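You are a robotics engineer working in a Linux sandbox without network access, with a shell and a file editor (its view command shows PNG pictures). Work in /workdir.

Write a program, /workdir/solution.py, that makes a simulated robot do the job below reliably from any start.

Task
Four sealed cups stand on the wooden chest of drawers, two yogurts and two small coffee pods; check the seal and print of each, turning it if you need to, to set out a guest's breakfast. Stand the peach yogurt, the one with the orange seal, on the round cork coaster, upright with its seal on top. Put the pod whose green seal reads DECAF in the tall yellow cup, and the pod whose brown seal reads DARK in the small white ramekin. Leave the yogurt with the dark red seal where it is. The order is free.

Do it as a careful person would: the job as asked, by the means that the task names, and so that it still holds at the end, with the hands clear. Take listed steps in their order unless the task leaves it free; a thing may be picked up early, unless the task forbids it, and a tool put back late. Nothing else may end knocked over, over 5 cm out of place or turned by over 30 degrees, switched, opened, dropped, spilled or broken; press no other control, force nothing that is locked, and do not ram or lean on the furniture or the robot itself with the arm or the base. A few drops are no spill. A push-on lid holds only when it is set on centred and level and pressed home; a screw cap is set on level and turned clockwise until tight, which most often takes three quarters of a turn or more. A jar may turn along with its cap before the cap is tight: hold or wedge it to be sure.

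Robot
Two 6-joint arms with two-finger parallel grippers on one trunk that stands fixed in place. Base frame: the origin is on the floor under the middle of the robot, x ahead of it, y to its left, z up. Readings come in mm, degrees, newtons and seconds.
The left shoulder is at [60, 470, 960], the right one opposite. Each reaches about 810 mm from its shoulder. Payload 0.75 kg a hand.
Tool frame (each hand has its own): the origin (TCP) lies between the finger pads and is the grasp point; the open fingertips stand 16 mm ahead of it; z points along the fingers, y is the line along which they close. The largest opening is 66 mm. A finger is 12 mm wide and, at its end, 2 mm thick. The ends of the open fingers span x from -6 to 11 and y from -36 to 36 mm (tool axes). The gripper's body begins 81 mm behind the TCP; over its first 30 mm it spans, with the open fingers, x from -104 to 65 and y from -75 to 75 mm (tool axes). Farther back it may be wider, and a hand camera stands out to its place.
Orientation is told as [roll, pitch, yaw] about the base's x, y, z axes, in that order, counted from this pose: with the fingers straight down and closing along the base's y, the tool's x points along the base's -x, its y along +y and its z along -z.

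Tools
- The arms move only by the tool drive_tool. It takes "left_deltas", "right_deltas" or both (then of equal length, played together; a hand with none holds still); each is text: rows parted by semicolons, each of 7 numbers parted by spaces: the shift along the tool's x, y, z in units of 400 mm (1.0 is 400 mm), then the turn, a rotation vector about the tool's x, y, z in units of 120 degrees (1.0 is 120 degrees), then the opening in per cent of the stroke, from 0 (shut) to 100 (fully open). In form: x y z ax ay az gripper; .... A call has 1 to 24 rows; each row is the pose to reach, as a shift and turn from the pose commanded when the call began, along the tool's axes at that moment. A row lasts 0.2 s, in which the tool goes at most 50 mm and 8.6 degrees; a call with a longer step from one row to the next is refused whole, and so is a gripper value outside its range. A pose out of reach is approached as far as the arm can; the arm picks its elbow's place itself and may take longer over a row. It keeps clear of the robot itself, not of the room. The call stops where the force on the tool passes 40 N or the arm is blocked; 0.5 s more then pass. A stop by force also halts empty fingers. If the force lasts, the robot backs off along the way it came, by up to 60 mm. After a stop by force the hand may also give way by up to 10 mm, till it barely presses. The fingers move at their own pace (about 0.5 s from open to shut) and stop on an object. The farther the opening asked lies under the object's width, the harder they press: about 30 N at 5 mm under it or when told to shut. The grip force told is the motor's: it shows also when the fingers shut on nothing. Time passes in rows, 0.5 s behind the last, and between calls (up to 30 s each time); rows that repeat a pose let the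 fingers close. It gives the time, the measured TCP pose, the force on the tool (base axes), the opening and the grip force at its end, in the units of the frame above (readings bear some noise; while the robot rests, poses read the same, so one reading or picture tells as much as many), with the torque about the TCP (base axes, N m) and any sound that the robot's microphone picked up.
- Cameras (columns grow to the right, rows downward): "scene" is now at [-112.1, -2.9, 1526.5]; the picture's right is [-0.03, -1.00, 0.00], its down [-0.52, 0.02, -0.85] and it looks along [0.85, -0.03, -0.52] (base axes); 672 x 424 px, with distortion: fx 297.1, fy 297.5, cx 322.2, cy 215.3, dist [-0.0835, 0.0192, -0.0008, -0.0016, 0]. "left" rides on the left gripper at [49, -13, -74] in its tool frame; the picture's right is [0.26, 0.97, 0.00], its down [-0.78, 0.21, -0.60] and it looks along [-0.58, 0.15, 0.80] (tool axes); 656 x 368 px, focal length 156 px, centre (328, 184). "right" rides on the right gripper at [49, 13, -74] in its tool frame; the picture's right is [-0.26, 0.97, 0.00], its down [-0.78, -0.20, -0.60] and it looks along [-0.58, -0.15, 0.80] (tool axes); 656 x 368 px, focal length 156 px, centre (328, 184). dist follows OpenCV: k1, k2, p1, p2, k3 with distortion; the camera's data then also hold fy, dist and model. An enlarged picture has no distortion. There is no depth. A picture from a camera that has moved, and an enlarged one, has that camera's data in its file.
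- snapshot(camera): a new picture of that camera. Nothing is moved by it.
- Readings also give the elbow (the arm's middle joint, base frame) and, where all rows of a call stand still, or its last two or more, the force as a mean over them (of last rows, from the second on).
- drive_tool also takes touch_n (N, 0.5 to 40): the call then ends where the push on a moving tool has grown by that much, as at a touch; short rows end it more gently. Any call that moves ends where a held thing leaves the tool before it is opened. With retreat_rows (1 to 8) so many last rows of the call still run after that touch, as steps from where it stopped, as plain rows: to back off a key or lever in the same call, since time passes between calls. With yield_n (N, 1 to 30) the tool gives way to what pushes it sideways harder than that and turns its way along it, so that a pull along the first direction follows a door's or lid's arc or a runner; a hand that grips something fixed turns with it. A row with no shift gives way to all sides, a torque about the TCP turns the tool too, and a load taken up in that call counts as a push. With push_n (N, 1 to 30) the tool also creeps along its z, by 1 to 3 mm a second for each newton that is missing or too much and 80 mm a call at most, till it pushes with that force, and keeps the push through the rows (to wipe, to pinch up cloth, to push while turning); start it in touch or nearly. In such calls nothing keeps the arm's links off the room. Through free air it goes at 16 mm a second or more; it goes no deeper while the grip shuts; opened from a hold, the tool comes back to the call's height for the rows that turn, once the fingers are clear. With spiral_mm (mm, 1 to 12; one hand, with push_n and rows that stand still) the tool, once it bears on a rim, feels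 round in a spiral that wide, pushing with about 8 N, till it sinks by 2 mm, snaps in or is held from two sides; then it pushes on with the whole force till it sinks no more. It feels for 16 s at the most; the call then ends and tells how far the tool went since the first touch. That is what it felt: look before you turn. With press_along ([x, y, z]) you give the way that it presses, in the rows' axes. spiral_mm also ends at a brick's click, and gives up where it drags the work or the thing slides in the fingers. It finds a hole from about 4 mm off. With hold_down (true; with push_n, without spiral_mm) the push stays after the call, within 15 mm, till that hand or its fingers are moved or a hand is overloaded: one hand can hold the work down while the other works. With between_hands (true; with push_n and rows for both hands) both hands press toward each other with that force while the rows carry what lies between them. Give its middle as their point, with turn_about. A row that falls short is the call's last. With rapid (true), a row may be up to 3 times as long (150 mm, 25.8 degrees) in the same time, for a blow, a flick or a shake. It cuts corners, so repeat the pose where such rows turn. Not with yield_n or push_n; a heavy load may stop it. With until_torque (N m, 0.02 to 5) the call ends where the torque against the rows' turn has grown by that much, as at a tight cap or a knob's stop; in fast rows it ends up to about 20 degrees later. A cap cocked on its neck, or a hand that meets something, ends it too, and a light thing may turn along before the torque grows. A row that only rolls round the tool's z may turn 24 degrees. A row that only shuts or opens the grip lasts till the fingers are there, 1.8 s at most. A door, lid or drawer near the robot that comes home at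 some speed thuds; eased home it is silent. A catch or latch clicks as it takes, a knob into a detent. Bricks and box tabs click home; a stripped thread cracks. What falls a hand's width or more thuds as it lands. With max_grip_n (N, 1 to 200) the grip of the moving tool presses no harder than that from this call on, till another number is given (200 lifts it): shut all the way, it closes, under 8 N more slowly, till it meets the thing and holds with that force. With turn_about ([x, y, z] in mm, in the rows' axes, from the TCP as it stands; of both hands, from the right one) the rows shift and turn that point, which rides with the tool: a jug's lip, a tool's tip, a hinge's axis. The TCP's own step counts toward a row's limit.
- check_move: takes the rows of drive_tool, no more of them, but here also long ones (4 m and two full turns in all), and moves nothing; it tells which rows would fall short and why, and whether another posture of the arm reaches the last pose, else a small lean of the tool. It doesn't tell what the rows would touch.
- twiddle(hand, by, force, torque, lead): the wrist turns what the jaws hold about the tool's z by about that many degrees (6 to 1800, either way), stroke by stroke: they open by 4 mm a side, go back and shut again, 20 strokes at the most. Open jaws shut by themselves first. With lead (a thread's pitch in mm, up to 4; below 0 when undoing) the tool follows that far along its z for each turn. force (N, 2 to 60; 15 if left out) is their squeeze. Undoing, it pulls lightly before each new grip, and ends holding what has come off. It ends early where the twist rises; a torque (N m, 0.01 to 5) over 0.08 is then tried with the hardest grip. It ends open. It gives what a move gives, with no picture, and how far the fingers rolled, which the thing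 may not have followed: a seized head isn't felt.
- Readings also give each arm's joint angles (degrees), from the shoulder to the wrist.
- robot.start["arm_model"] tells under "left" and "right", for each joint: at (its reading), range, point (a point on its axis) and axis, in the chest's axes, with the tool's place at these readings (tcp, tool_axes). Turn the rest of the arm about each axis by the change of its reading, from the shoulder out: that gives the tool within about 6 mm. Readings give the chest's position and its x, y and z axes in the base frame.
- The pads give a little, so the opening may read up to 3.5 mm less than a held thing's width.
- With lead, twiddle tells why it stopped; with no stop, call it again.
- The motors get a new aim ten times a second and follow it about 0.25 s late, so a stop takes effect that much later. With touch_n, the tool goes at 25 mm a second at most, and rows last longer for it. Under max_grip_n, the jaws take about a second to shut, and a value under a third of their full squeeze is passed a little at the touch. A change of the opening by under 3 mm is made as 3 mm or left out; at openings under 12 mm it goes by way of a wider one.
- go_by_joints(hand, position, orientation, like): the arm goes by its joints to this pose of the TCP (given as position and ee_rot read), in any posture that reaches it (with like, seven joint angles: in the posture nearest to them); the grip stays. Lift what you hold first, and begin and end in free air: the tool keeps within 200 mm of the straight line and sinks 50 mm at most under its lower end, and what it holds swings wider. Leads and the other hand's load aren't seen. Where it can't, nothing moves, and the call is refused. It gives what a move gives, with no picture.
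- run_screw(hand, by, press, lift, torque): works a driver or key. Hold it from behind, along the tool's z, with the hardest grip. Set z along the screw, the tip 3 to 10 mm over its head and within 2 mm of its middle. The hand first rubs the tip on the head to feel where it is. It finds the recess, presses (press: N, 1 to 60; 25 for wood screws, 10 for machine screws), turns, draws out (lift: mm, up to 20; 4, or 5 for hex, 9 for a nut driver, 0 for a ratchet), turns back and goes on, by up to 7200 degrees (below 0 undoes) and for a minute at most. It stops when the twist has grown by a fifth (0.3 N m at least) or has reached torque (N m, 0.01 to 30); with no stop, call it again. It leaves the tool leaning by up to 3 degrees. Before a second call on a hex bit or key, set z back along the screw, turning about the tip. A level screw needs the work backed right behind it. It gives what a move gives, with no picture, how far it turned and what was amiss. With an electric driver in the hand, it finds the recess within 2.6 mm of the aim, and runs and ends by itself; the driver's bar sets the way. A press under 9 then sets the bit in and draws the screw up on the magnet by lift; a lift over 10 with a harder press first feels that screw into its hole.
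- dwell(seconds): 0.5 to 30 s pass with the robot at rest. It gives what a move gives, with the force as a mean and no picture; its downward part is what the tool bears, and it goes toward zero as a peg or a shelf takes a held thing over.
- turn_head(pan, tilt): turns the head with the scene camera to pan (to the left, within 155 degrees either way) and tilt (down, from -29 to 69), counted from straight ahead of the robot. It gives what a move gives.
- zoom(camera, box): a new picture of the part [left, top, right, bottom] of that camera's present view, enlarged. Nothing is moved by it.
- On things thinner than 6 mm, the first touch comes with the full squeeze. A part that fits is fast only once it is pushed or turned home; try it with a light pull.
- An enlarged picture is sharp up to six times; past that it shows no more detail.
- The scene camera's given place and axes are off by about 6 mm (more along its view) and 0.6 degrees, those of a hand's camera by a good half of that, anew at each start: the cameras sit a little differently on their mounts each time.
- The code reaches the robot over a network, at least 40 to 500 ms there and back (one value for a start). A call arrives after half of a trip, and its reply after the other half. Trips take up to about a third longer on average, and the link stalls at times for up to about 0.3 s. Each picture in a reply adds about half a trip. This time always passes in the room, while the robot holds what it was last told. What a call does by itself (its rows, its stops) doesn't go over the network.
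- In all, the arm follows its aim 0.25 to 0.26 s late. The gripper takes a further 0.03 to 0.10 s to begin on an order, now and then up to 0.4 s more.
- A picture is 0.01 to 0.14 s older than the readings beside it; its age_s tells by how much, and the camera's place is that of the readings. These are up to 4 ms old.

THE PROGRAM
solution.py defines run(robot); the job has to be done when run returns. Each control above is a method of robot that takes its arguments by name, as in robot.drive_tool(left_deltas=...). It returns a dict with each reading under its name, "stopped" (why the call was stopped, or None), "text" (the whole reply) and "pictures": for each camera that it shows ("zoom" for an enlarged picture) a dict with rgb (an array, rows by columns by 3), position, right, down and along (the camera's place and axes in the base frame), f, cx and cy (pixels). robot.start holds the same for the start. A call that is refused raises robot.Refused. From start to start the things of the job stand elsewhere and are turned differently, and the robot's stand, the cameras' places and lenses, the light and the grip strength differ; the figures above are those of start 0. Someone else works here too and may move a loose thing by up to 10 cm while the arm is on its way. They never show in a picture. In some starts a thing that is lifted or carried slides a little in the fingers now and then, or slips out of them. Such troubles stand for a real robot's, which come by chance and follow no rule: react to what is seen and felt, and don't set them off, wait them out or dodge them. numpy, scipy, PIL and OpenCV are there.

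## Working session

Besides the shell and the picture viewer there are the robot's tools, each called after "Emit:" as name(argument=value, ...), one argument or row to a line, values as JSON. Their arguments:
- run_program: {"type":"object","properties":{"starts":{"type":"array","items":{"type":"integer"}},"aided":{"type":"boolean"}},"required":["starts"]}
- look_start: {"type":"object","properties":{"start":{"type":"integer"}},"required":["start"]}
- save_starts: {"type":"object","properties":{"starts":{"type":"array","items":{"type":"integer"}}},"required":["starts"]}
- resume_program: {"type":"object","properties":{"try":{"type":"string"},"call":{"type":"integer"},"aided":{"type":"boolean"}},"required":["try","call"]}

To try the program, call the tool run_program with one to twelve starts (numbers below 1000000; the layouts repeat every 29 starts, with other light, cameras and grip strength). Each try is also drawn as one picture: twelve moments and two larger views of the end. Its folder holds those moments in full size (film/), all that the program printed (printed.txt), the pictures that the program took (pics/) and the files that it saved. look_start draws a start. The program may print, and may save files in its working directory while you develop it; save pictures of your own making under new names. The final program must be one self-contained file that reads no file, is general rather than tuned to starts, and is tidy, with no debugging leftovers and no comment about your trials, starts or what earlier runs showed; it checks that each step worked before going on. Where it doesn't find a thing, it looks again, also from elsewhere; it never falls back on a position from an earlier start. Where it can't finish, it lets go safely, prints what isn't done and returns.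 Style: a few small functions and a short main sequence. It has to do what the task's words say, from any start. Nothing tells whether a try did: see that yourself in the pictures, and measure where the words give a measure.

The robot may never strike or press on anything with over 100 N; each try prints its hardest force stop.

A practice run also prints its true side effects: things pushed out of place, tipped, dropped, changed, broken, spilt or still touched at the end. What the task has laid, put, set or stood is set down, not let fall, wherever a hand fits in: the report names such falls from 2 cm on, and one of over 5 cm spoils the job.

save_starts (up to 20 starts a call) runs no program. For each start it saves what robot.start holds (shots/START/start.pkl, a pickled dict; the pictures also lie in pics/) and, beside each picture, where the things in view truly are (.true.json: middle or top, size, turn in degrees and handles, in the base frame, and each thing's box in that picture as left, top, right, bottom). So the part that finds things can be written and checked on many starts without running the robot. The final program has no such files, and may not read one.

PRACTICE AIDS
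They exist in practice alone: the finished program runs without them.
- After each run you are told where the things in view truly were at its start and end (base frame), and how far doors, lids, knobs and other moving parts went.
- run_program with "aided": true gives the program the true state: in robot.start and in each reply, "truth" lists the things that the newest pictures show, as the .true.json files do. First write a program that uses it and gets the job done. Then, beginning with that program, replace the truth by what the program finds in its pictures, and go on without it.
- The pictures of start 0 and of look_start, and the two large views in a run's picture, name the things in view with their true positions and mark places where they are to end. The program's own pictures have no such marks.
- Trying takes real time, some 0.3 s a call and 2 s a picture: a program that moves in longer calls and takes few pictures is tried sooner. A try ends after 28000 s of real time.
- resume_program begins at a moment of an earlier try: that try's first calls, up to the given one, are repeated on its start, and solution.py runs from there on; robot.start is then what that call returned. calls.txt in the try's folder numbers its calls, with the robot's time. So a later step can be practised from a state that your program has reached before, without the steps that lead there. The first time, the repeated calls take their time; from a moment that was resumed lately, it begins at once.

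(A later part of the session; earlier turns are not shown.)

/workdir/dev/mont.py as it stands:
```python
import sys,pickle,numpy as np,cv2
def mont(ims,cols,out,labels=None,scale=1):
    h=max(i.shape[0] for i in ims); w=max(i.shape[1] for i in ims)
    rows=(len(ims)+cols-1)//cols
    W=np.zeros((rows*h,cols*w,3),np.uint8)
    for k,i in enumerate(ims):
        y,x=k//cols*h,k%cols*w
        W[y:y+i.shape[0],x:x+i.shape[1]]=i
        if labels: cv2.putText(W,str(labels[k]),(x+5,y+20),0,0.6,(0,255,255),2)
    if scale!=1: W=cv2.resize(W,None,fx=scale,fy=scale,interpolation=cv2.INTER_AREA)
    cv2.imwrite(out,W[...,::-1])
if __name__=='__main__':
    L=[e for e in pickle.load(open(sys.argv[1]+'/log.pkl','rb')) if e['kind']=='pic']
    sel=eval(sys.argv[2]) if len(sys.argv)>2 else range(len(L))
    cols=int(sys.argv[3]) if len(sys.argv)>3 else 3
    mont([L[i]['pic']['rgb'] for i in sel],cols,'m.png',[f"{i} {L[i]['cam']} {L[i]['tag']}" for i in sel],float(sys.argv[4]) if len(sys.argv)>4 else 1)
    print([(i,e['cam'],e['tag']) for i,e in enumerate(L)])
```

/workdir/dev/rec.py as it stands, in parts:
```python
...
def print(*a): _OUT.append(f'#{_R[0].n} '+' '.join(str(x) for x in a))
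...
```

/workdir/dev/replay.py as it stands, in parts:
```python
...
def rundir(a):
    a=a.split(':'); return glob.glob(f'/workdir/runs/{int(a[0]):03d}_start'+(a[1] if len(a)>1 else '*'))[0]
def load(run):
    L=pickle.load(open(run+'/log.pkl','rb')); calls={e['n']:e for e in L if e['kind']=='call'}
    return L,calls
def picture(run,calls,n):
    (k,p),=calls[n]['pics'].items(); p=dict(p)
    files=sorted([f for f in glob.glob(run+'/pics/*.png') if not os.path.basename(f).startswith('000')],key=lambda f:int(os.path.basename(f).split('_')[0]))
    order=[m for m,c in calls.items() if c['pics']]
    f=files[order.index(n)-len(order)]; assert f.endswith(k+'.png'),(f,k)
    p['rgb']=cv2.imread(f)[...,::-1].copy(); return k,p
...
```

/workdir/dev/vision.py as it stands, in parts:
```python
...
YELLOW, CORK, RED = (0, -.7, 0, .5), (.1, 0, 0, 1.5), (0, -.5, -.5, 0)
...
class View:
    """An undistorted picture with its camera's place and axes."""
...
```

```bash
cd /workdir && python3 dev/evalh.py decaf,dark,peach,cup,ramekin,coaster 6:0 7:1 7:2 7:4 7:18 2>&1 | cut -c1-130
```

```text
6:0 11 l decaf  q 0.93 (0.87) err [-0.2  0.5  0.6] tw [ 2.8 -0.5 -2.8] mq 1.00 0.1s
6:0 14 l decaf  q 0.95 (0.88) err [ 0.3 -1.6  2.1] tw [ 3.1 -0.2 -3.1] mq 1.00 0.1s
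6:0 19 l decaf  q 0.91 (0.87) err [ 0.3 -3.   1.8] tw [ 3.3 -0.3 -3.3] mq 1.00 0.1s
6:0 22 l decaf held q 0.89 (0.85) err [ 1.1 -2.8  1.6] tw [ 3.2 -1.1 -3.2] mq 1.00 0.1s
6:0 26 l decaf held q 0.68 (0.81) err [-1.6 -3.3 -0.7] tw [ 4.  -0.3 -4. ] mq 1.00 0.3s
6:0 26 l cup  q 0.66 (0.63) err [ 3.6 -4.5 -2.9] tw [ 2.1 -1.6 -2.3] mq 1.00 0.4s
6:0 30 l decaf held q 0.60 (0.71) err [-0.1 -6.7 -1. ] tw [ 3.9 -1.7 -3.9] mq 1.00 0.2s
6:0 30 l cup  q 0.75 (0.80) err [ 1.3 -6.4 -2.9] tw [ 3.9 -0.9 -3.8] mq 1.00 0.4s
6:0 35 l decaf held q 0.00 (0.07) err [ 0.5 -0.5  2. ] tw [0. 0. 0.] mq 1.00 0.0s
6:0 35 l cup  q 0.73 (0.45) err [-1.1 -5.1 -1.4] tw [ 4.1  0.3 -3.7] mq 1.00 0.3s
6:0 47 r dark  q 0.98 (0.99) err [-3.9 -1.3  4.5] tw [ 1.4 -0.4 -0.9] mq 1.00 0.1s
6:0 50 r dark  q 0.97 (0.95) err [-3.  -1.9  3.5] tw [ 1.5 -0.4 -1. ] mq 1.00 0.1s
6:0 54 r dark  q 0.83 (0.84) err [-2.  -2.3  2.2] tw [ 1.4 -0.2 -0.9] mq 1.00 0.5s
6:0 57 r dark held q 0.82 (0.83) err [-2.  -2.4  2.1] tw [ 1.6 -0.8 -1. ] mq 1.00 0.4s
6:0 61 r dark held q 0.70 (0.83) err [-1.3 -2.1  2.5] tw [ 1.5 -0.6 -1. ] mq 1.00 0.5s
6:0 61 r ramekin  q 0.93 (0.79) err [ 0.4 -1.2  0.8] tw [ 1.5 -0.6 -1. ] mq 1.00 0.1s
6:0 66 r dark held q 0.83 (0.87) err [-0.7 -1.7  2.3] tw [ 1.7 -3.1 -1. ] mq 1.00 0.5s
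6:0 66 r ramekin  q 0.90 (0.89) err [-0.2 -1.7  0.7] tw [ 1.5 -0.2 -0.9] mq 1.00 0.1s
6:0 71 r dark held q 0.74 (0.82) err [-1.8 -3.7  2.7] tw [ 1.6 -0.2 -1. ] mq 1.00 0.5s
6:0 71 r ramekin  q 1.00 (0.85) err [-1.2 -1.7  0.9] tw [ 0.9  0.8 -0.5] mq 1.00 0.1s
6:0 90 l peach  q 0.70 (0.77) err [-8.4 -2.1 -2. ] tw [ 2.5  2.6 -3.1] mq 1.00 0.5s
6:0 93 l peach  q 0.89 (0.67) err [-4.7 -7.4 -1.7] tw [ 2.5  1.2 -3.2] mq 1.00 0.1s
6:0 97 l peach  q 0.84 (0.64) err [-3.9 -8.3 -1.4] tw [ 1.8 -0.8 -2.6] mq 1.00 0.4s
6:0 106 l peach held q 0.78 (0.71) err [-4.2 -7.8 -0.9] tw [ 0.7 -2.9 -1.3] mq 1.00 0.4s
6:0 111 l peach held q 0.75 (0.51) err [-2.5 -7.7 -1.4] tw [ 0.7 -2.4 -1.3] mq 1.00 0.4s
7:1 12 l decaf  q 0.96 (0.98) err [1.1 3.1 0.1] tw [-2.7 -1.7  2.1] mq 1.00 0.1s
7:1 14 l decaf  q 0.95 (0.96) err [ 1.   2.4 -0.7] tw [-2.8 -1.6  2.3] mq 1.00 0.1s
7:1 16 l decaf  q 0.90 (0.91) err [ 1.2  1.2 -1.6] tw [-2.7 -1.8  2.1] mq 1.00 0.1s
7:1 20 l decaf held q 0.87 (0.79) err [ 1.3  0.8 -2.4] tw [-2.6 -1.4  2.1] mq 1.00 0.2s
7:1 25 l decaf held q 0.64 (0.60) err [ 2.6  3.2 -1.3] tw [-3.1 -2.2  2.4] mq 1.00 0.2s
7:1 25 l cup  q 0.73 (0.89) err [ 2.1  2.5 -4.3] tw [-1.1  0.7  0.8] mq 1.00 0.4s
7:1 28 l decaf held q 0.65 (0.64) err [ 1.2  4.2 -1.3] tw [-3.  -2.8  2.4] mq 1.00 0.2s
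7:1 28 l cup  q 0.88 (0.82) err [ 3.5  3.6 -2.5] tw [-3.  -0.8  2.3] mq 1.00 0.1s
7:1 42 r dark  q 0.78 (0.85) err [ 0.2 -4.   2.4] tw [ 1.1 -1.8 -0.7] mq 0.94 0.3s
7:1 44 r dark  q 0.81 (0.80) err [-0.  -3.2  0.5] tw [ 1.  -1.6 -0.7] mq 0.94 0.3s
7:1 46 r dark  q 0.84 (0.78) err [ 0.9 -2.  -1.4] tw [ 1.1 -1.8 -0.7] mq 0.94 0.3s
7:1 51 r dark held q 0.73 (0.75) err [ 0.  -1.3 -1.7] tw [ 0.1 -2.2 -0. ] mq 0.94 0.3s
7:1 54 r dark held q 0.68 (0.69) err [ 1.5 -0.2 -3.2] tw [ 0.3 -2.6 -0.2] mq 0.94 0.3s
7:1 54 r ramekin  q 0.85 (0.83) err [ 0.1  0.5 -2.1] tw [-0.5 -1.6  0.3] mq 0.94 0.4s
7:1 58 r dark held q 0.72 (0.77) err [ 0.9 -1.5 -3.2] tw [ 0.2 -3.3 -0.1] mq 0.94 0.3s
7:1 58 r ramekin  q 0.83 (0.86) err [ 1.2 -1.4 -3. ] tw [ 0.7 -1.2 -0.5] mq 0.94 0.3s
7:1 76 l peach  q 0.75 (0.56) err [ 2.2 10.2 -3. ] tw [-2.   1.5  2.7] mq 1.00 0.4s
7:1 79 l peach  q 0.81 (0.63) err [ 4.9  6.1 -3.7] tw [-1.3  1.   1.6] mq 1.00 0.3s
7:1 81 l peach  q 0.80 (0.45) err [ 7.3  2.6 -4.5] tw [-2.4 -2.1  3.4] mq 1.00 0.3s
7:2 11 l decaf  q 0.98 (0.97) err [-2.5  4.9 -1.7] tw [-2.3 -3.2  1.6] mq 1.00 0.1s
7:2 13 l decaf  q 0.98 (0.95) err [-1.4  3.  -1.1] tw [-2.8 -2.8  1.9] mq 1.00 0.1s
7:2 15 l decaf  q 0.98 (0.98) err [-0.4  3.1 -2. ] tw [-2.5 -2.8  1.7] mq 1.00 0.1s
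7:2 19 l decaf held q 0.98 (0.96) err [-1.1  3.6 -2.7] tw [-2.5 -2.6  1.7] mq 1.00 0.0s
7:2 22 l decaf held q 0.75 (0.77) err [ 1.2  7.4 -4. ] tw [-2.5 -4.2  1.8] mq 1.00 0.3s
7:2 22 l cup  q 0.88 (0.85) err [-0.7  5.5 -1.8] tw [-1.4 -3.1  1.1] mq 1.00 0.4s
7:2 24 l decaf held q 0.47 (0.78) err [ 1.3  4.9 -5.1] tw [-2.2 -5.2  1.6] mq 1.00 0.2s
7:2 24 l cup  q 0.80 (0.73) err [ 0.8  5.1 -4.1] tw [-2.  -3.5  1.4] mq 1.00 0.3s
7:2 37 r dark  q 0.89 (0.88) err [-2.5 -9.9  1.5] tw [ 3.7 -2.1 -2.5] mq 0.98 0.1s
7:2 41 r dark  q 0.93 (0.86) err [-0.5 -7.8  1.5] tw [ 3.8 -2.3 -2.7] mq 0.98 0.1s
7:2 43 r dark  q 0.85 (0.84) err [ 0.4 -7.1  0.4] tw [ 3.8 -2.6 -2.7] mq 0.98 0.4s
7:2 47 r dark held q 0.78 (0.75) err [-0.3 -7.5 -0.3] tw [ 3.3 -2.7 -2.3] mq 0.98 0.2s
7:2 50 r dark held q 0.78 (0.78) err [ 2.4 -8.6  0.2] tw [ 4.2 -3.  -3. ] mq 0.98 0.4s
7:2 50 r ramekin  q 0.98 (0.98) err [ 3.8 -8.2 -0.2] tw [ 4.  -2.7 -2.8] mq 0.98 0.1s
7:2 52 r dark held q 0.79 (0.75) err [ 2.2 -8.3  0.8] tw [ 4.  -3.4 -2.8] mq 0.98 0.5s
7:2 52 r ramekin  q 0.97 (0.89) err [ 3.6 -7.5 -0.6] tw [ 4.2 -2.3 -2.8] mq 0.98 0.1s
7:2 67 l peach  q 0.42 (0.36) err [-21.8  -1.8  -1.8] tw [-2.5 -2.7  3.3] mq 1.00 0.6s
7:2 79 l peach  q 0.56 (0.38) err [13.2 14.2 -6.8] tw [-1.  -3.9  1.3] mq 1.00 0.6s
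7:2 91 l peach  q 0.58 (0.33) err [14.  14.1 -7.8] tw [-1.2 -3.5  1.6] mq 1.00 0.6s
7:4 11 l decaf  q 0.93 (0.71) err [-4.7  9.5  2.7] tw [-2.8  2.7  6.3] mq 1.00 0.1s
7:4 13 l decaf  q 0.61 (0.15) err [ 2.5 15.8  6.2] tw [-2.7  4.   5.7] mq 1.00 0.5s
7:4 23 l decaf  q 0.79 (0.78) err [ 0.1 12.8  6.3] tw [-2.7  2.8  6. ] mq 1.00 0.4s
7:4 25 l decaf  q 0.63 (0.18) err [ 4.7 16.9  7.5] tw [-2.7  3.8  6.1] mq 1.00 0.4s
7:4 37 l decaf  q 0.71 (0.72) err [ 0.7 12.5  6.9] tw [-2.4  2.4  5.8] mq 1.00 0.3s
7:4 39 l decaf  q 0.62 (0.09) err [11.5 12.  10.6] tw [-2.2 -1.1  6.2] mq 1.00 0.3s
7:4 51 r dark  q 0.95 (0.96) err [-0.3 -4.4  3.4] tw [-1.6 -0.7  1.1] mq 1.00 0.1s
7:4 53 r dark  q 0.95 (0.90) err [ 0.7 -3.   3.2] tw [-1.4 -0.6  1. ] mq 1.00 0.1s
7:4 55 r dark  q 0.90 (0.89) err [ 1.  -1.6  1.7] tw [-1.7 -0.8  1.2] mq 1.00 0.1s
7:4 61 r dark held q 0.80 (0.84) err [ 0.9 -1.8  1.1] tw [-1.7 -0.8  1.3] mq 1.00 0.3s
7:4 64 r dark held q 0.83 (0.94) err [ 1.2 -1.   0.9] tw [-1.8 -1.5  1.4] mq 1.00 0.3s
7:4 64 r ramekin  q 0.89 (0.91) err [ 1.5 -0.6  0.1] tw [-2.1 -1.   1.5] mq 1.00 0.3s
7:4 66 r dark held q 0.85 (0.93) err [ 1.3 -0.9  0.9] tw [-1.7 -2.1  1.3] mq 1.00 0.4s
7:4 66 r ramekin  q 0.93 (0.83) err [ 1.7 -0.6 -0.6] tw [-1.9 -0.8  1.3] mq 1.00 0.1s
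7:4 80 l peach  q 0.82 (0.62) err [ 3.4 12.6 -0. ] tw [-3.2 -1.1  5.5] mq 1.00 0.4s
7:4 83 l peach  q 0.85 (0.71) err [ 4.4 11.5  0.6] tw [-3.9  0.6  5.3] mq 1.00 0.3s
7:4 85 l peach  q 0.79 (0.54) err [ 5.2 10.5  0.6] tw [-3.9  0.2  5.3] mq 1.00 0.5s
7:4 92 l coaster  q 0.54 (0.46) err [-10.7  10.1   9. ] tw [-0.5  1.4  0.5] mq 1.00 0.3s
7:18 12 l decaf  q 0.65 (0.64) err [ 0.9 -0.4 -4.8] tw [ 0.4 -0.6 -0.7] mq 0.99 0.4s
7:18 14 l decaf  q 0.76 (0.77) err [-0.  -3.9 -6.4] tw [-0.3  0.3  0.6] mq 0.99 0.5s
7:18 16 l decaf  q 0.72 (0.69) err [ 0.8 -7.9 -5.3] tw [ 0.2 -1.5 -0.5] mq 0.99 0.5s
7:18 20 l decaf held q 0.80 (0.27) err [ 0.1 -5.9 -4.7] tw [ 0.8 -0.1 -1.6] mq 0.99 0.4s
7:18 25 l decaf held q 0.60 (0.76) err [-0.2 -1.1 -4.8] tw [ 0.7  0.4 -1.4] mq 0.99 0.5s
7:18 25 l cup  q 0.58 (0.55) err [ 0.4 -1.7 -6.1] tw [ 0.9 -1.6 -1.9] mq 0.99 0.5s
7:18 27 l decaf held q 0.40 (0.35) err [-0.6 -5.4  3.1] tw [ 0.9 -4.2 -1.9] mq 0.99 0.4s
7:18 27 l cup  q 0.58 (0.60) err [-0.1 -2.5 -6.7] tw [ 0.8 -0.7 -1.5] mq 0.99 0.4s
7:18 40 r dark  q 0.84 (0.88) err [-0.8 -3.4  3.5] tw [-0.  -1.6  0. ] mq 0.97 0.4s
7:18 42 r dark  q 0.82 (0.90) err [-0.7 -3.1  2.4] tw [-0.1 -1.3  0. ] mq 0.97 0.5s
7:18 44 r dark  q 0.80 (0.89) err [ 0.5 -1.6  0.9] tw [-0.1 -1.5  0.1] mq 0.97 0.5s
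7:18 61 r dark  q 0.79 (0.75) err [-1.2 -3.7  4.3] tw [ 0.  -1.6 -0. ] mq 0.97 0.4s
7:18 63 r dark  q 0.82 (0.89) err [-0.5 -2.8  2.4] tw [ 0.3 -1.2 -0.2] mq 0.97 0.5s
7:18 65 r dark  q 0.79 (0.88) err [-0.1 -2.   0.7] tw [-0.  -1.3  0. ] mq 0.97 0.5s
7:18 71 r dark held q 0.74 (0.75) err [ 1.6 -0.8 -1.5] tw [ 0.2 -2.5 -0.1] mq 0.97 0.2s
7:18 88 l peach  q 0.76 (0.51) err [ 0.7 -3.7 -4.8] tw [ 0.8 -2.  -1.2] mq 0.99 0.3s
7:18 92 l peach  q 0.85 (0.40) err [ 1.  -4.2 -6. ] tw [ 0.6 -2.1 -0.9] mq 0.99 0.5s
7:18 104 l peach  q 0.84 (0.85) err [ 1.3 -3.9 -4.2] tw [ 1.  -2.5 -1.4] mq 0.99 0.4s
7:18 108 l peach  q 0.75 (0.68) err [ 0.7 -4.2 -6. ] tw [ 0.5 -1.  -0.8] mq 0.99 0.4s
7:18 110 l peach  q 0.71 (0.55) err [ 0.8 -4.2 -6.1] tw [-0.2 -0.8  0.2] mq 0.99 0.4s
7:18 118 l coaster  q 0.57 (0.29) err [-25.9   1.    7.1] tw [-1.6 -2.3  1.9] mq 0.99 0.2s
```

View /workdir/m.png

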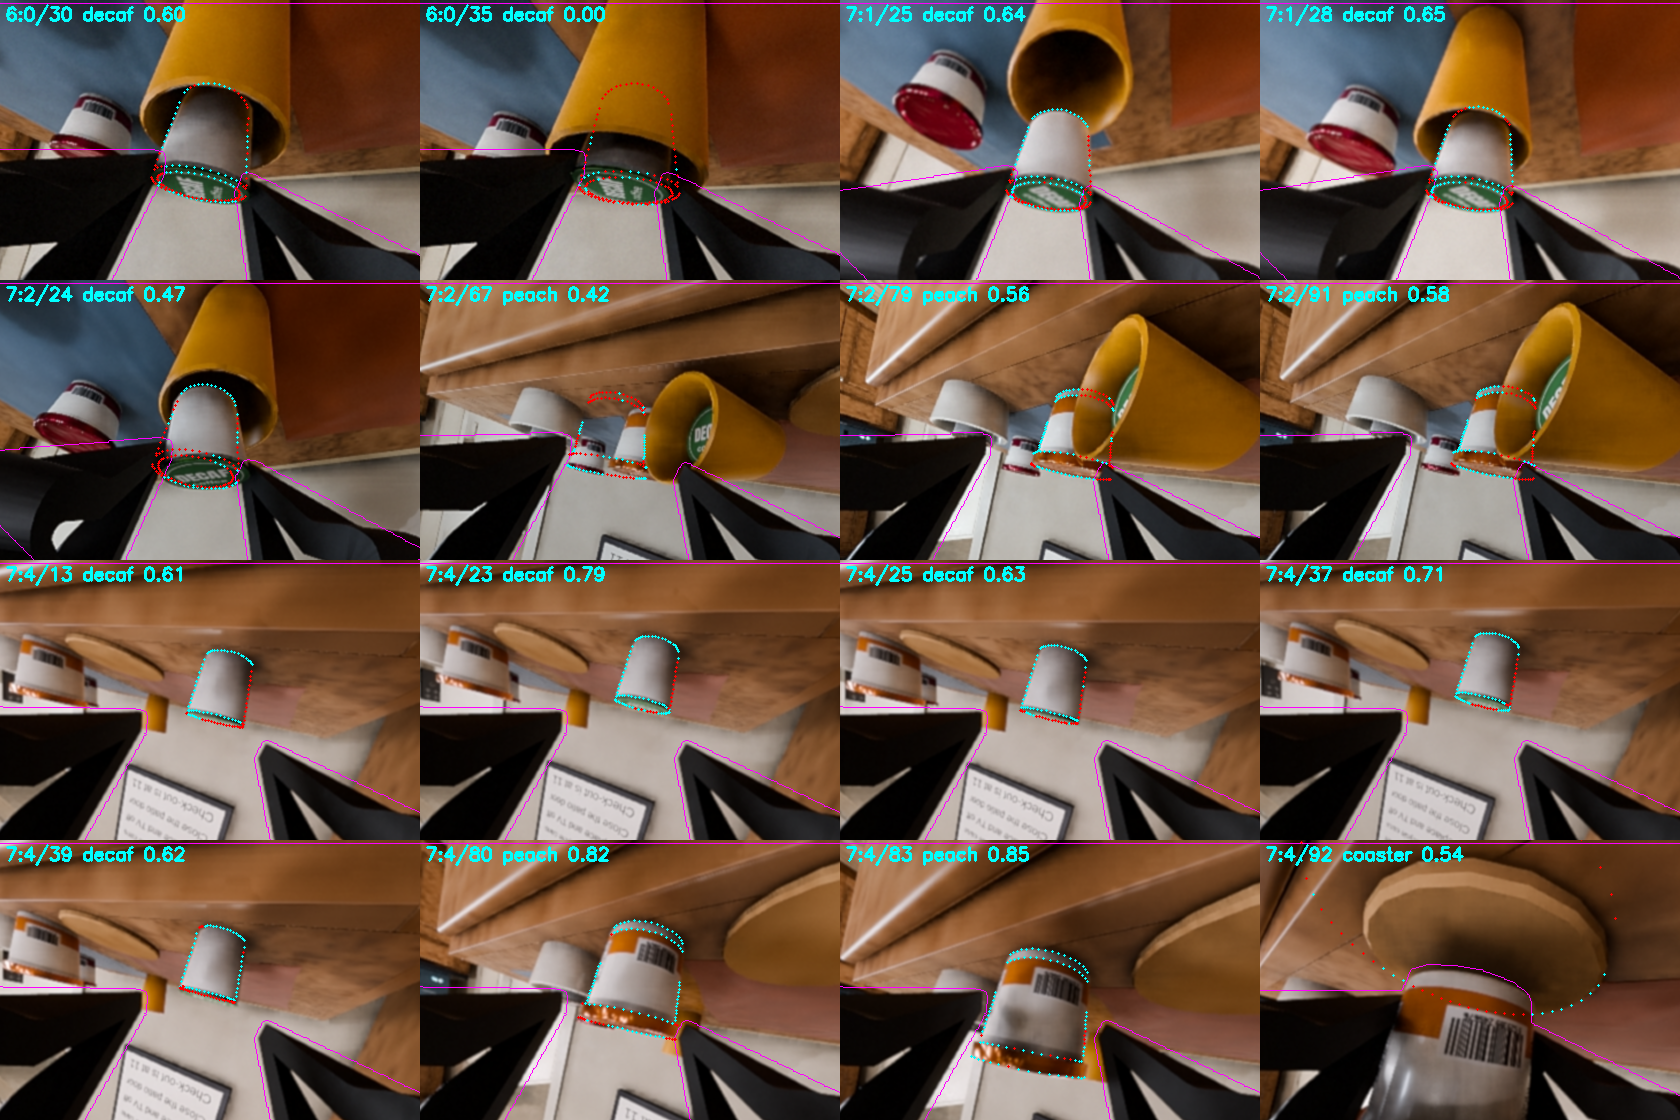

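```bash
cd /workdir && python3 - <<'E'
import sys; sys.path.insert(0,'dev')
from replay import *
ims=[];lab=[]
for a,n in [('7:4',92),('7:18',118),('6:0',106),('7:4',80)]:
    run=rundir(a); L,calls=load(run); k,p=picture(run,calls,n); v=View(p)
    c=lambda im: im[:200,150:600].copy()
    ims.append(c(p['rgb'])); lab.append(f'{a}/{n}')
    for name,mix in (('cork',CORK),('bright',(.5,0,0,0))):
        t=c(v.tones@np.array(mix)); t=np.clip((t-np.median(t))*400+128,0,255).astype(np.uint8); ims.append(np.dstack([t]*3)); lab.append(name)
    ims.append(c(np.dstack([v.paints['cork']*255]*3).astype(np.uint8))); lab.append('paint')
mont(ims,4,'m.png',lab)
E
```

```text
(no output)
```

View /workdir/m.png

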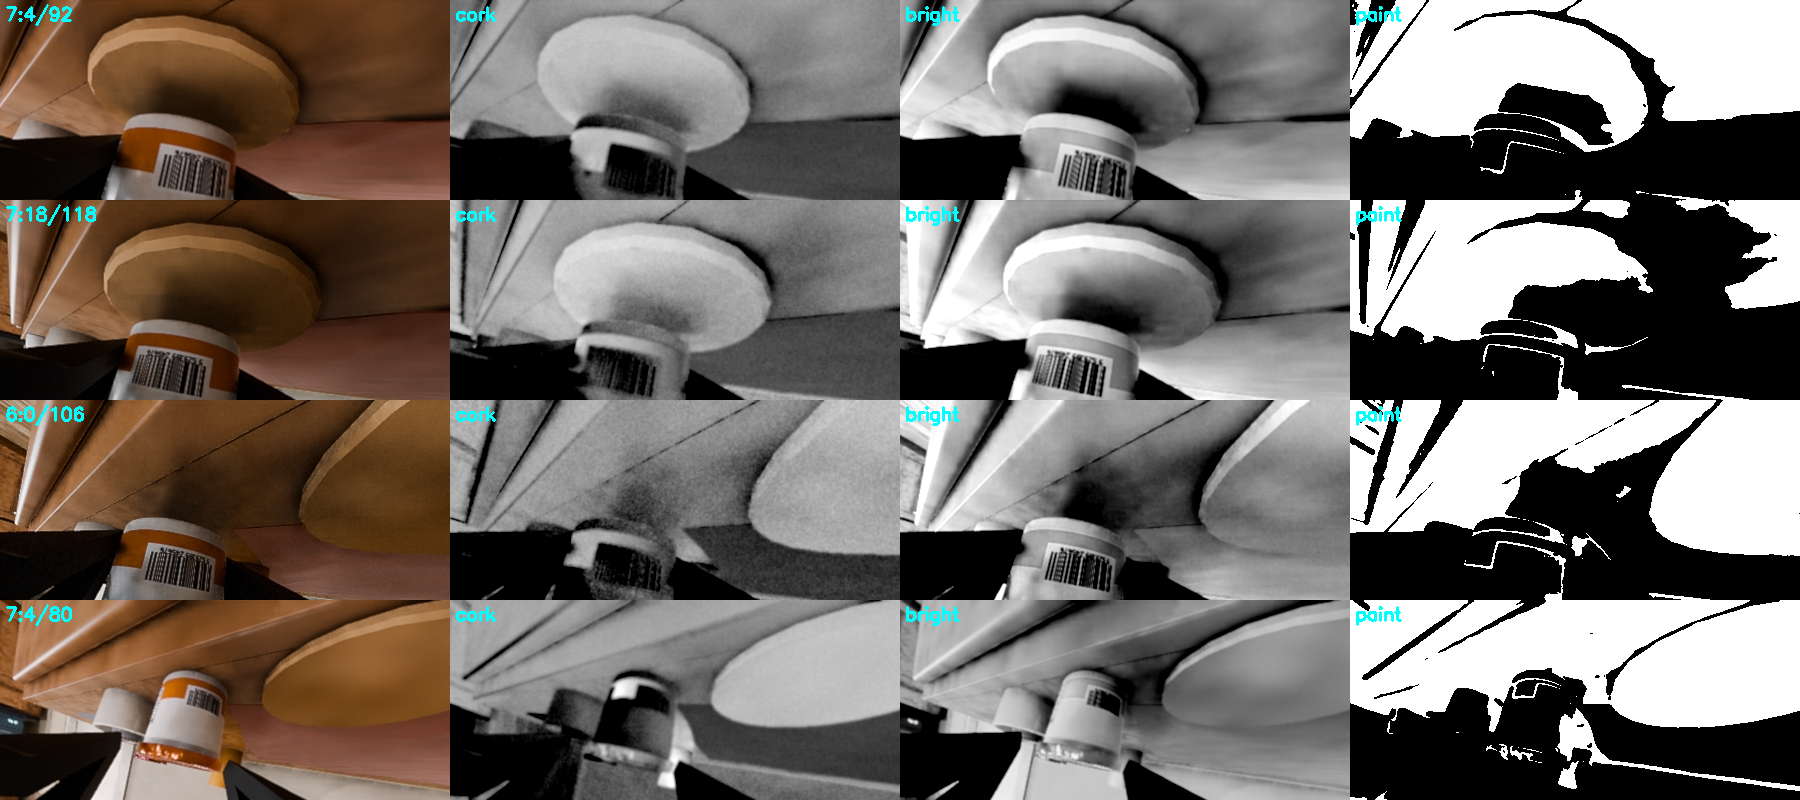

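```bash
cd /workdir && grep -v "  T " runs/007_start18/out.txt | cut -c1-170 | sed -n 22,80p; cat dev/t1.py | head -40; python3 - <<'E'
import pickle,scipy
print(scipy.__version__)
L=pickle.load(open('runs/007_start18/log.pkl','rb'))
for j in L[0]['r']['arm_model']['left']['joints'] if 'joints' in L[0]['r']['arm_model']['left'] else [L[0]['r']['arm_model']['left']]: print(j)
E
```

```text
#24    glide [-2.  1. 12.] miss [-2.3  1.1  3.2]
#25 held [39.8  1.7 22.4] [-0.1    0.021  0.995] 0.76 42.9
#25 cup [510.7 -53.5 993.4] 0.55 twist [ 0.4  0.4 -0.7]
#26    glide [  3.   5. -31.] miss [-2.   0.9  2.7]
#27 held [43.   1.6 22.3] [-0.011 -0.055  0.998] 0.35 42.9
#27 cup [509.4 -54.5 993.7] 0.6 twist [ 0.4  0.3 -0.8]
#28    glide [ -1.  -2. -26.] miss [ 0.4 -0.7 -3.6]
#30    glide [ 0. -0. 30.] miss [ 0.4 -0.1  0.3]
#31    glide [-23.  30.  41.] miss [-4.2  4.7 21.9]
#33    glide [-272.  390.   18.] miss [ 6.9 -5.4 -6.5]
#37 SURVEY {'dark': (341.0, -218.0, 0.92), 'cherry': (501.0, -212.0, 0.8), 'cup': (509.0, -66.0, 0.86), 'ramekin': (369.0, -132.0, 0.92), 'peach': (360.0, -31.0, 0.62), '
#37 PLAN dark right 13.1 [array([  0., -35.,  42.]), array([ -0., -35.,  48.])]
#38    glide [77. 98.  7.] miss [ 0.5 -1.5  1.4]
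#39    glide [  9.   6. -45.] miss [-2.3  1.4  1. ]
#40 mount [ 46.7  12.2 -72.5] 0.92
#40 dark [ 339.9 -209.9 1001.9] 0.88 twist [ 0.2 -0.9 -0.1]
#41    glide [ 11.  23. -26.] miss [-0.2 -0.1  0. ]
#42 dark [ 340.3 -209.4 1001.6] 0.9 twist [ 0.  -0.7 -0. ]
#43    glide [ 13.  12. -25.] miss [-1.2 -0.8 -1. ]
#44 dark [ 340.6 -208.4 1001.2] 0.89 twist [-0.1 -0.8  0.1]
#45    glide [ 10.  10. -22.] miss [-0.8  2.1  2.4]
#46    glide [-1.  2.  2.] miss [-2.2  2.1  1.9]
#47    glide [-2.  2.  2.] miss [ 0.6 -0.8 -0.2]
#48 gap 43.2
#49 drive_tool STOPPED stopped in row 5 (right hand): the held thing left the tool; the commanded pose is now the measured one ['stopped in row 5 (right hand): the held t
#49 TROUBLE the right arm was stopped: stopped in row 5 (right hand): the held thing left the tool; the commanded pose is now the measured one
#52    glide [-22. -18.  41.] miss [ 0.3 -0.5 -2.7]
#53    glide [ 0. -0. 24.] miss [ 1.2 -1.6 -2.8]
#54    glide [-100. -132.   17.] miss [ 0.9  3.2 -1.7]
#58 SURVEY {'dark': (341.0, -218.0, 0.94), 'cherry': (501.0, -213.0, 0.79), 'cup': (509.0, -66.0, 0.87), 'ramekin': (369.0, -132.0, 0.92), 'peach': (360.0, -31.0, 0.62), 
#58 PLAN dark right 13.1 [array([  0., -35.,  42.]), array([  0., -35.,  48.])]
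#59    glide [ 77. 102.   8.] miss [10.7 -9.1 -2.4]
#60    glide [ 19.  -1. -49.] miss [ 0.4 -1.2  1. ]
#61 dark [ 340.5 -209.6 1001.6] 0.75 twist [ 0.3 -0.9 -0.2]
#62    glide [ 15.  21. -26.] miss [-0.9 -1.9  1.5]
#63 dark [ 340.2 -208.9 1001.8] 0.89 twist [ 0.1 -0.8 -0.1]
#64    glide [ 12.  10. -23.] miss [ 0.9 -1.8 -1.4]
#65 dark [ 340.5 -208.3 1000.5] 0.88 twist [-0.  -0.8  0. ]
#66    glide [ 12.   8. -23.] miss [ 3.3 -0.7  0.9]
#67    glide [ 3. -1.  1.] miss [-0.  -2.2 -1.4]
#68    glide [-0. -2. -1.] miss [-0.1 -0.9  0.1]
#69 gap 42.9
#70    glide [ 0.  0. 20.] miss [-0.5 -2.4  0.1]
#71 held [24.8  0.1 42.5] [0.006 0.004 1.   ] 0.75 42.9
#72    glide [ 0. -0. 32.] miss [-1.2  0.2 -4.1]
#73 drive_tool STOPPED stopped in row 5 (right hand): the held thing left the tool; the commanded pose is now the measured one ['stopped in row 5 (right hand): the held t
#73 TROUBLE the right arm was stopped: stopped in row 5 (right hand): the held thing left the tool; the commanded pose is now the measured one
#76    glide [-20. -21.  41.] miss [ 0.1  0.6 -0.1]
#77    glide [-125. -197.   10.] miss [ 3.3  3.2 -2.7]
#81 SURVEY {'cherry': (501.0, -213.0, 0.78), 'cup': (509.0, -66.0, 0.87), 'ramekin': (369.0, -132.0, 0.94), 'peach': (360.0, -31.0, 0.62), 'coaster': (371.0, 69.0, 0.73)}
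#81 TROUBLE not found
#85 SURVEY {'cherry': (501.0, -213.0, 0.8), 'cup': (509.0, -66.0, 0.87), 'ramekin': (369.0, -132.0, 0.94), 'peach': (360.0, -31.0, 0.62), 'coaster': (370.0, 69.0, 0.71)}
#85 PLAN peach left 4.0 [array([  0., -55., -59.]), array([  0., -55., -52.])]
#86    glide [ 102. -316.  -50.] miss [-0.3  2.3  4.8]
#87    glide [  8. -12. -37.] miss [-0.8  2.4  5.5]
#88 peach [390.  -59.3 984.1] 0.51 twist [ 0.9 -2.8 -1.6]
#89    glide [ 44. -50. -30.] miss [-1.4  1.   6.7]
#90    glide [-1.  1.  7.] miss [-2.6  0.3  6.8]
#91    glide [-3.  0.  7.] miss [-1.2  0.6  8. ]
import sys,os; sys.path.insert(0,'dev')
from lib import *
from vision import *
from mont import mont
NM=dict(decaf='decaf',dark='dark',peach='peach',cherry='cherry',cup='yellow',ramekin='ramekin',coaster='cork')
def draw(view,items,S=1.5):
    im=cv2.resize(view.rgb.astype(np.uint8),None,fx=S,fy=S,interpolation=cv2.INTER_CUBIC)
    cs,_=cv2.findContours(cv2.resize(view.clear,None,fx=S,fy=S,interpolation=0),cv2.RETR_LIST,cv2.CHAIN_APPROX_SIMPLE); cv2.drawContours(im,cs,-1,(255,0,255),1)
    for n,s in items:
        o=outline_of(view,n,s.foot,s.axis)
        if len(o.points)<3: continue
        e,_,seen,found=nearest_edges(view,o,1)
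        for u,f in zip(view.project(o.points),found): cv2.circle(im,(int(S*u[0]),int(S*u[1])),1,(0,255,255) if f else (255,0,0),-1)
    return im
if __name__=='__main__':
  L=[e for e in pickle.load(open(sys.argv[1]+'/log.pkl','rb')) if e['kind']=='pic']
  T={'truth':L[0]['truth']}; ims=[];lab=[]
  for i,e in enumerate(L):
    h=e['cam']
    if h=='scene' or e['r'] is None: continue
    r=e['r']; gap=r[h+'_finger_gap']; t0=time.time()
    if gap>30: m,q=mount_from_fingers(e['pic'],h,gap)
    R=rot_of(r[h+'_ee_rot']); p=np.array(r[h+'_position'])
    view=View(e['pic'],p+R@m,camera_mount(h)[1]@R.T)
    for f in both_fingers(FINGER_HULL,gap): view.hide(p+f@R.T)
    print(i,e['tag'],'mount',np.round(m,1),round(q,2)); items=[]
    for n in SHAPES:
        c=truth(T,NM[n])*[1,1,0]+[0,0,1000]
        uv=view.project(c+[0,0,SHAPES[n].height]); d=np.linalg.norm(c-view.position)
        if d>260 or not view.at(view.clear,uv): continue
        s=locate(view,n,c,[25,25,20],lean=4); items.append((n,s))
        F=turn_onto(s.axis,UP); rel=F@(s.foot-p)
        print('    ',n,'d',round(d),'q',round(s.quality,2),'tilt',np.round(Rotation.from_matrix(F).as_rotvec(degrees=True)[:2],1),'true-read',np.round(c-rel-p,1),round(time.time()-t0,1))
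    ims.append(draw(view,items)[:330,150:850].copy()); lab.append(i)
  mont(ims[:15],3,'m.png',lab,0.9)
1.16.1
{'at': [-45.78, -54.72, 0.0, 128.82, -0.19, 50.52, -45.79], 'range': [[-175.0, 175.0], [-104.0, 70.0], [0.0, 0.0], [2.0, 178.0], [-175.0, 175.0], [-105.0, 126.0], [-175.0, 175.0]], 'point': [[60.0, 470.0, -48.0], [60.0, 470.0, 0.0], [60.0, 470.0, 0.0], [-86.8, 319.1, 221.9], [47.4, 457.0, 276.7], [114.4, 525.9, 304.1], [174.3, 587.9, 244.6]], 'axis': [[0.0, 0.0, -1.0], [-0.7167, 0.6974, 0.0], [0.0, 0.0, 0.0], [-0.7167, 0.6974, 0.0], [-0.6707, -0.6893, -0.2739], [-0.7173, 0.6967, 0.0032], [-0.5721, -0.5916, 0.5681]], 'slides': [False, False, False, False, False, False, False], 'tcp': [228.7, 644.1, 190.6], 'tool_axes': [[-0.7909, 0.2164, -0.5724], [-0.2157, 0.7768, 0.5917], [0.5727, 0.5914, -0.5677]]}
```

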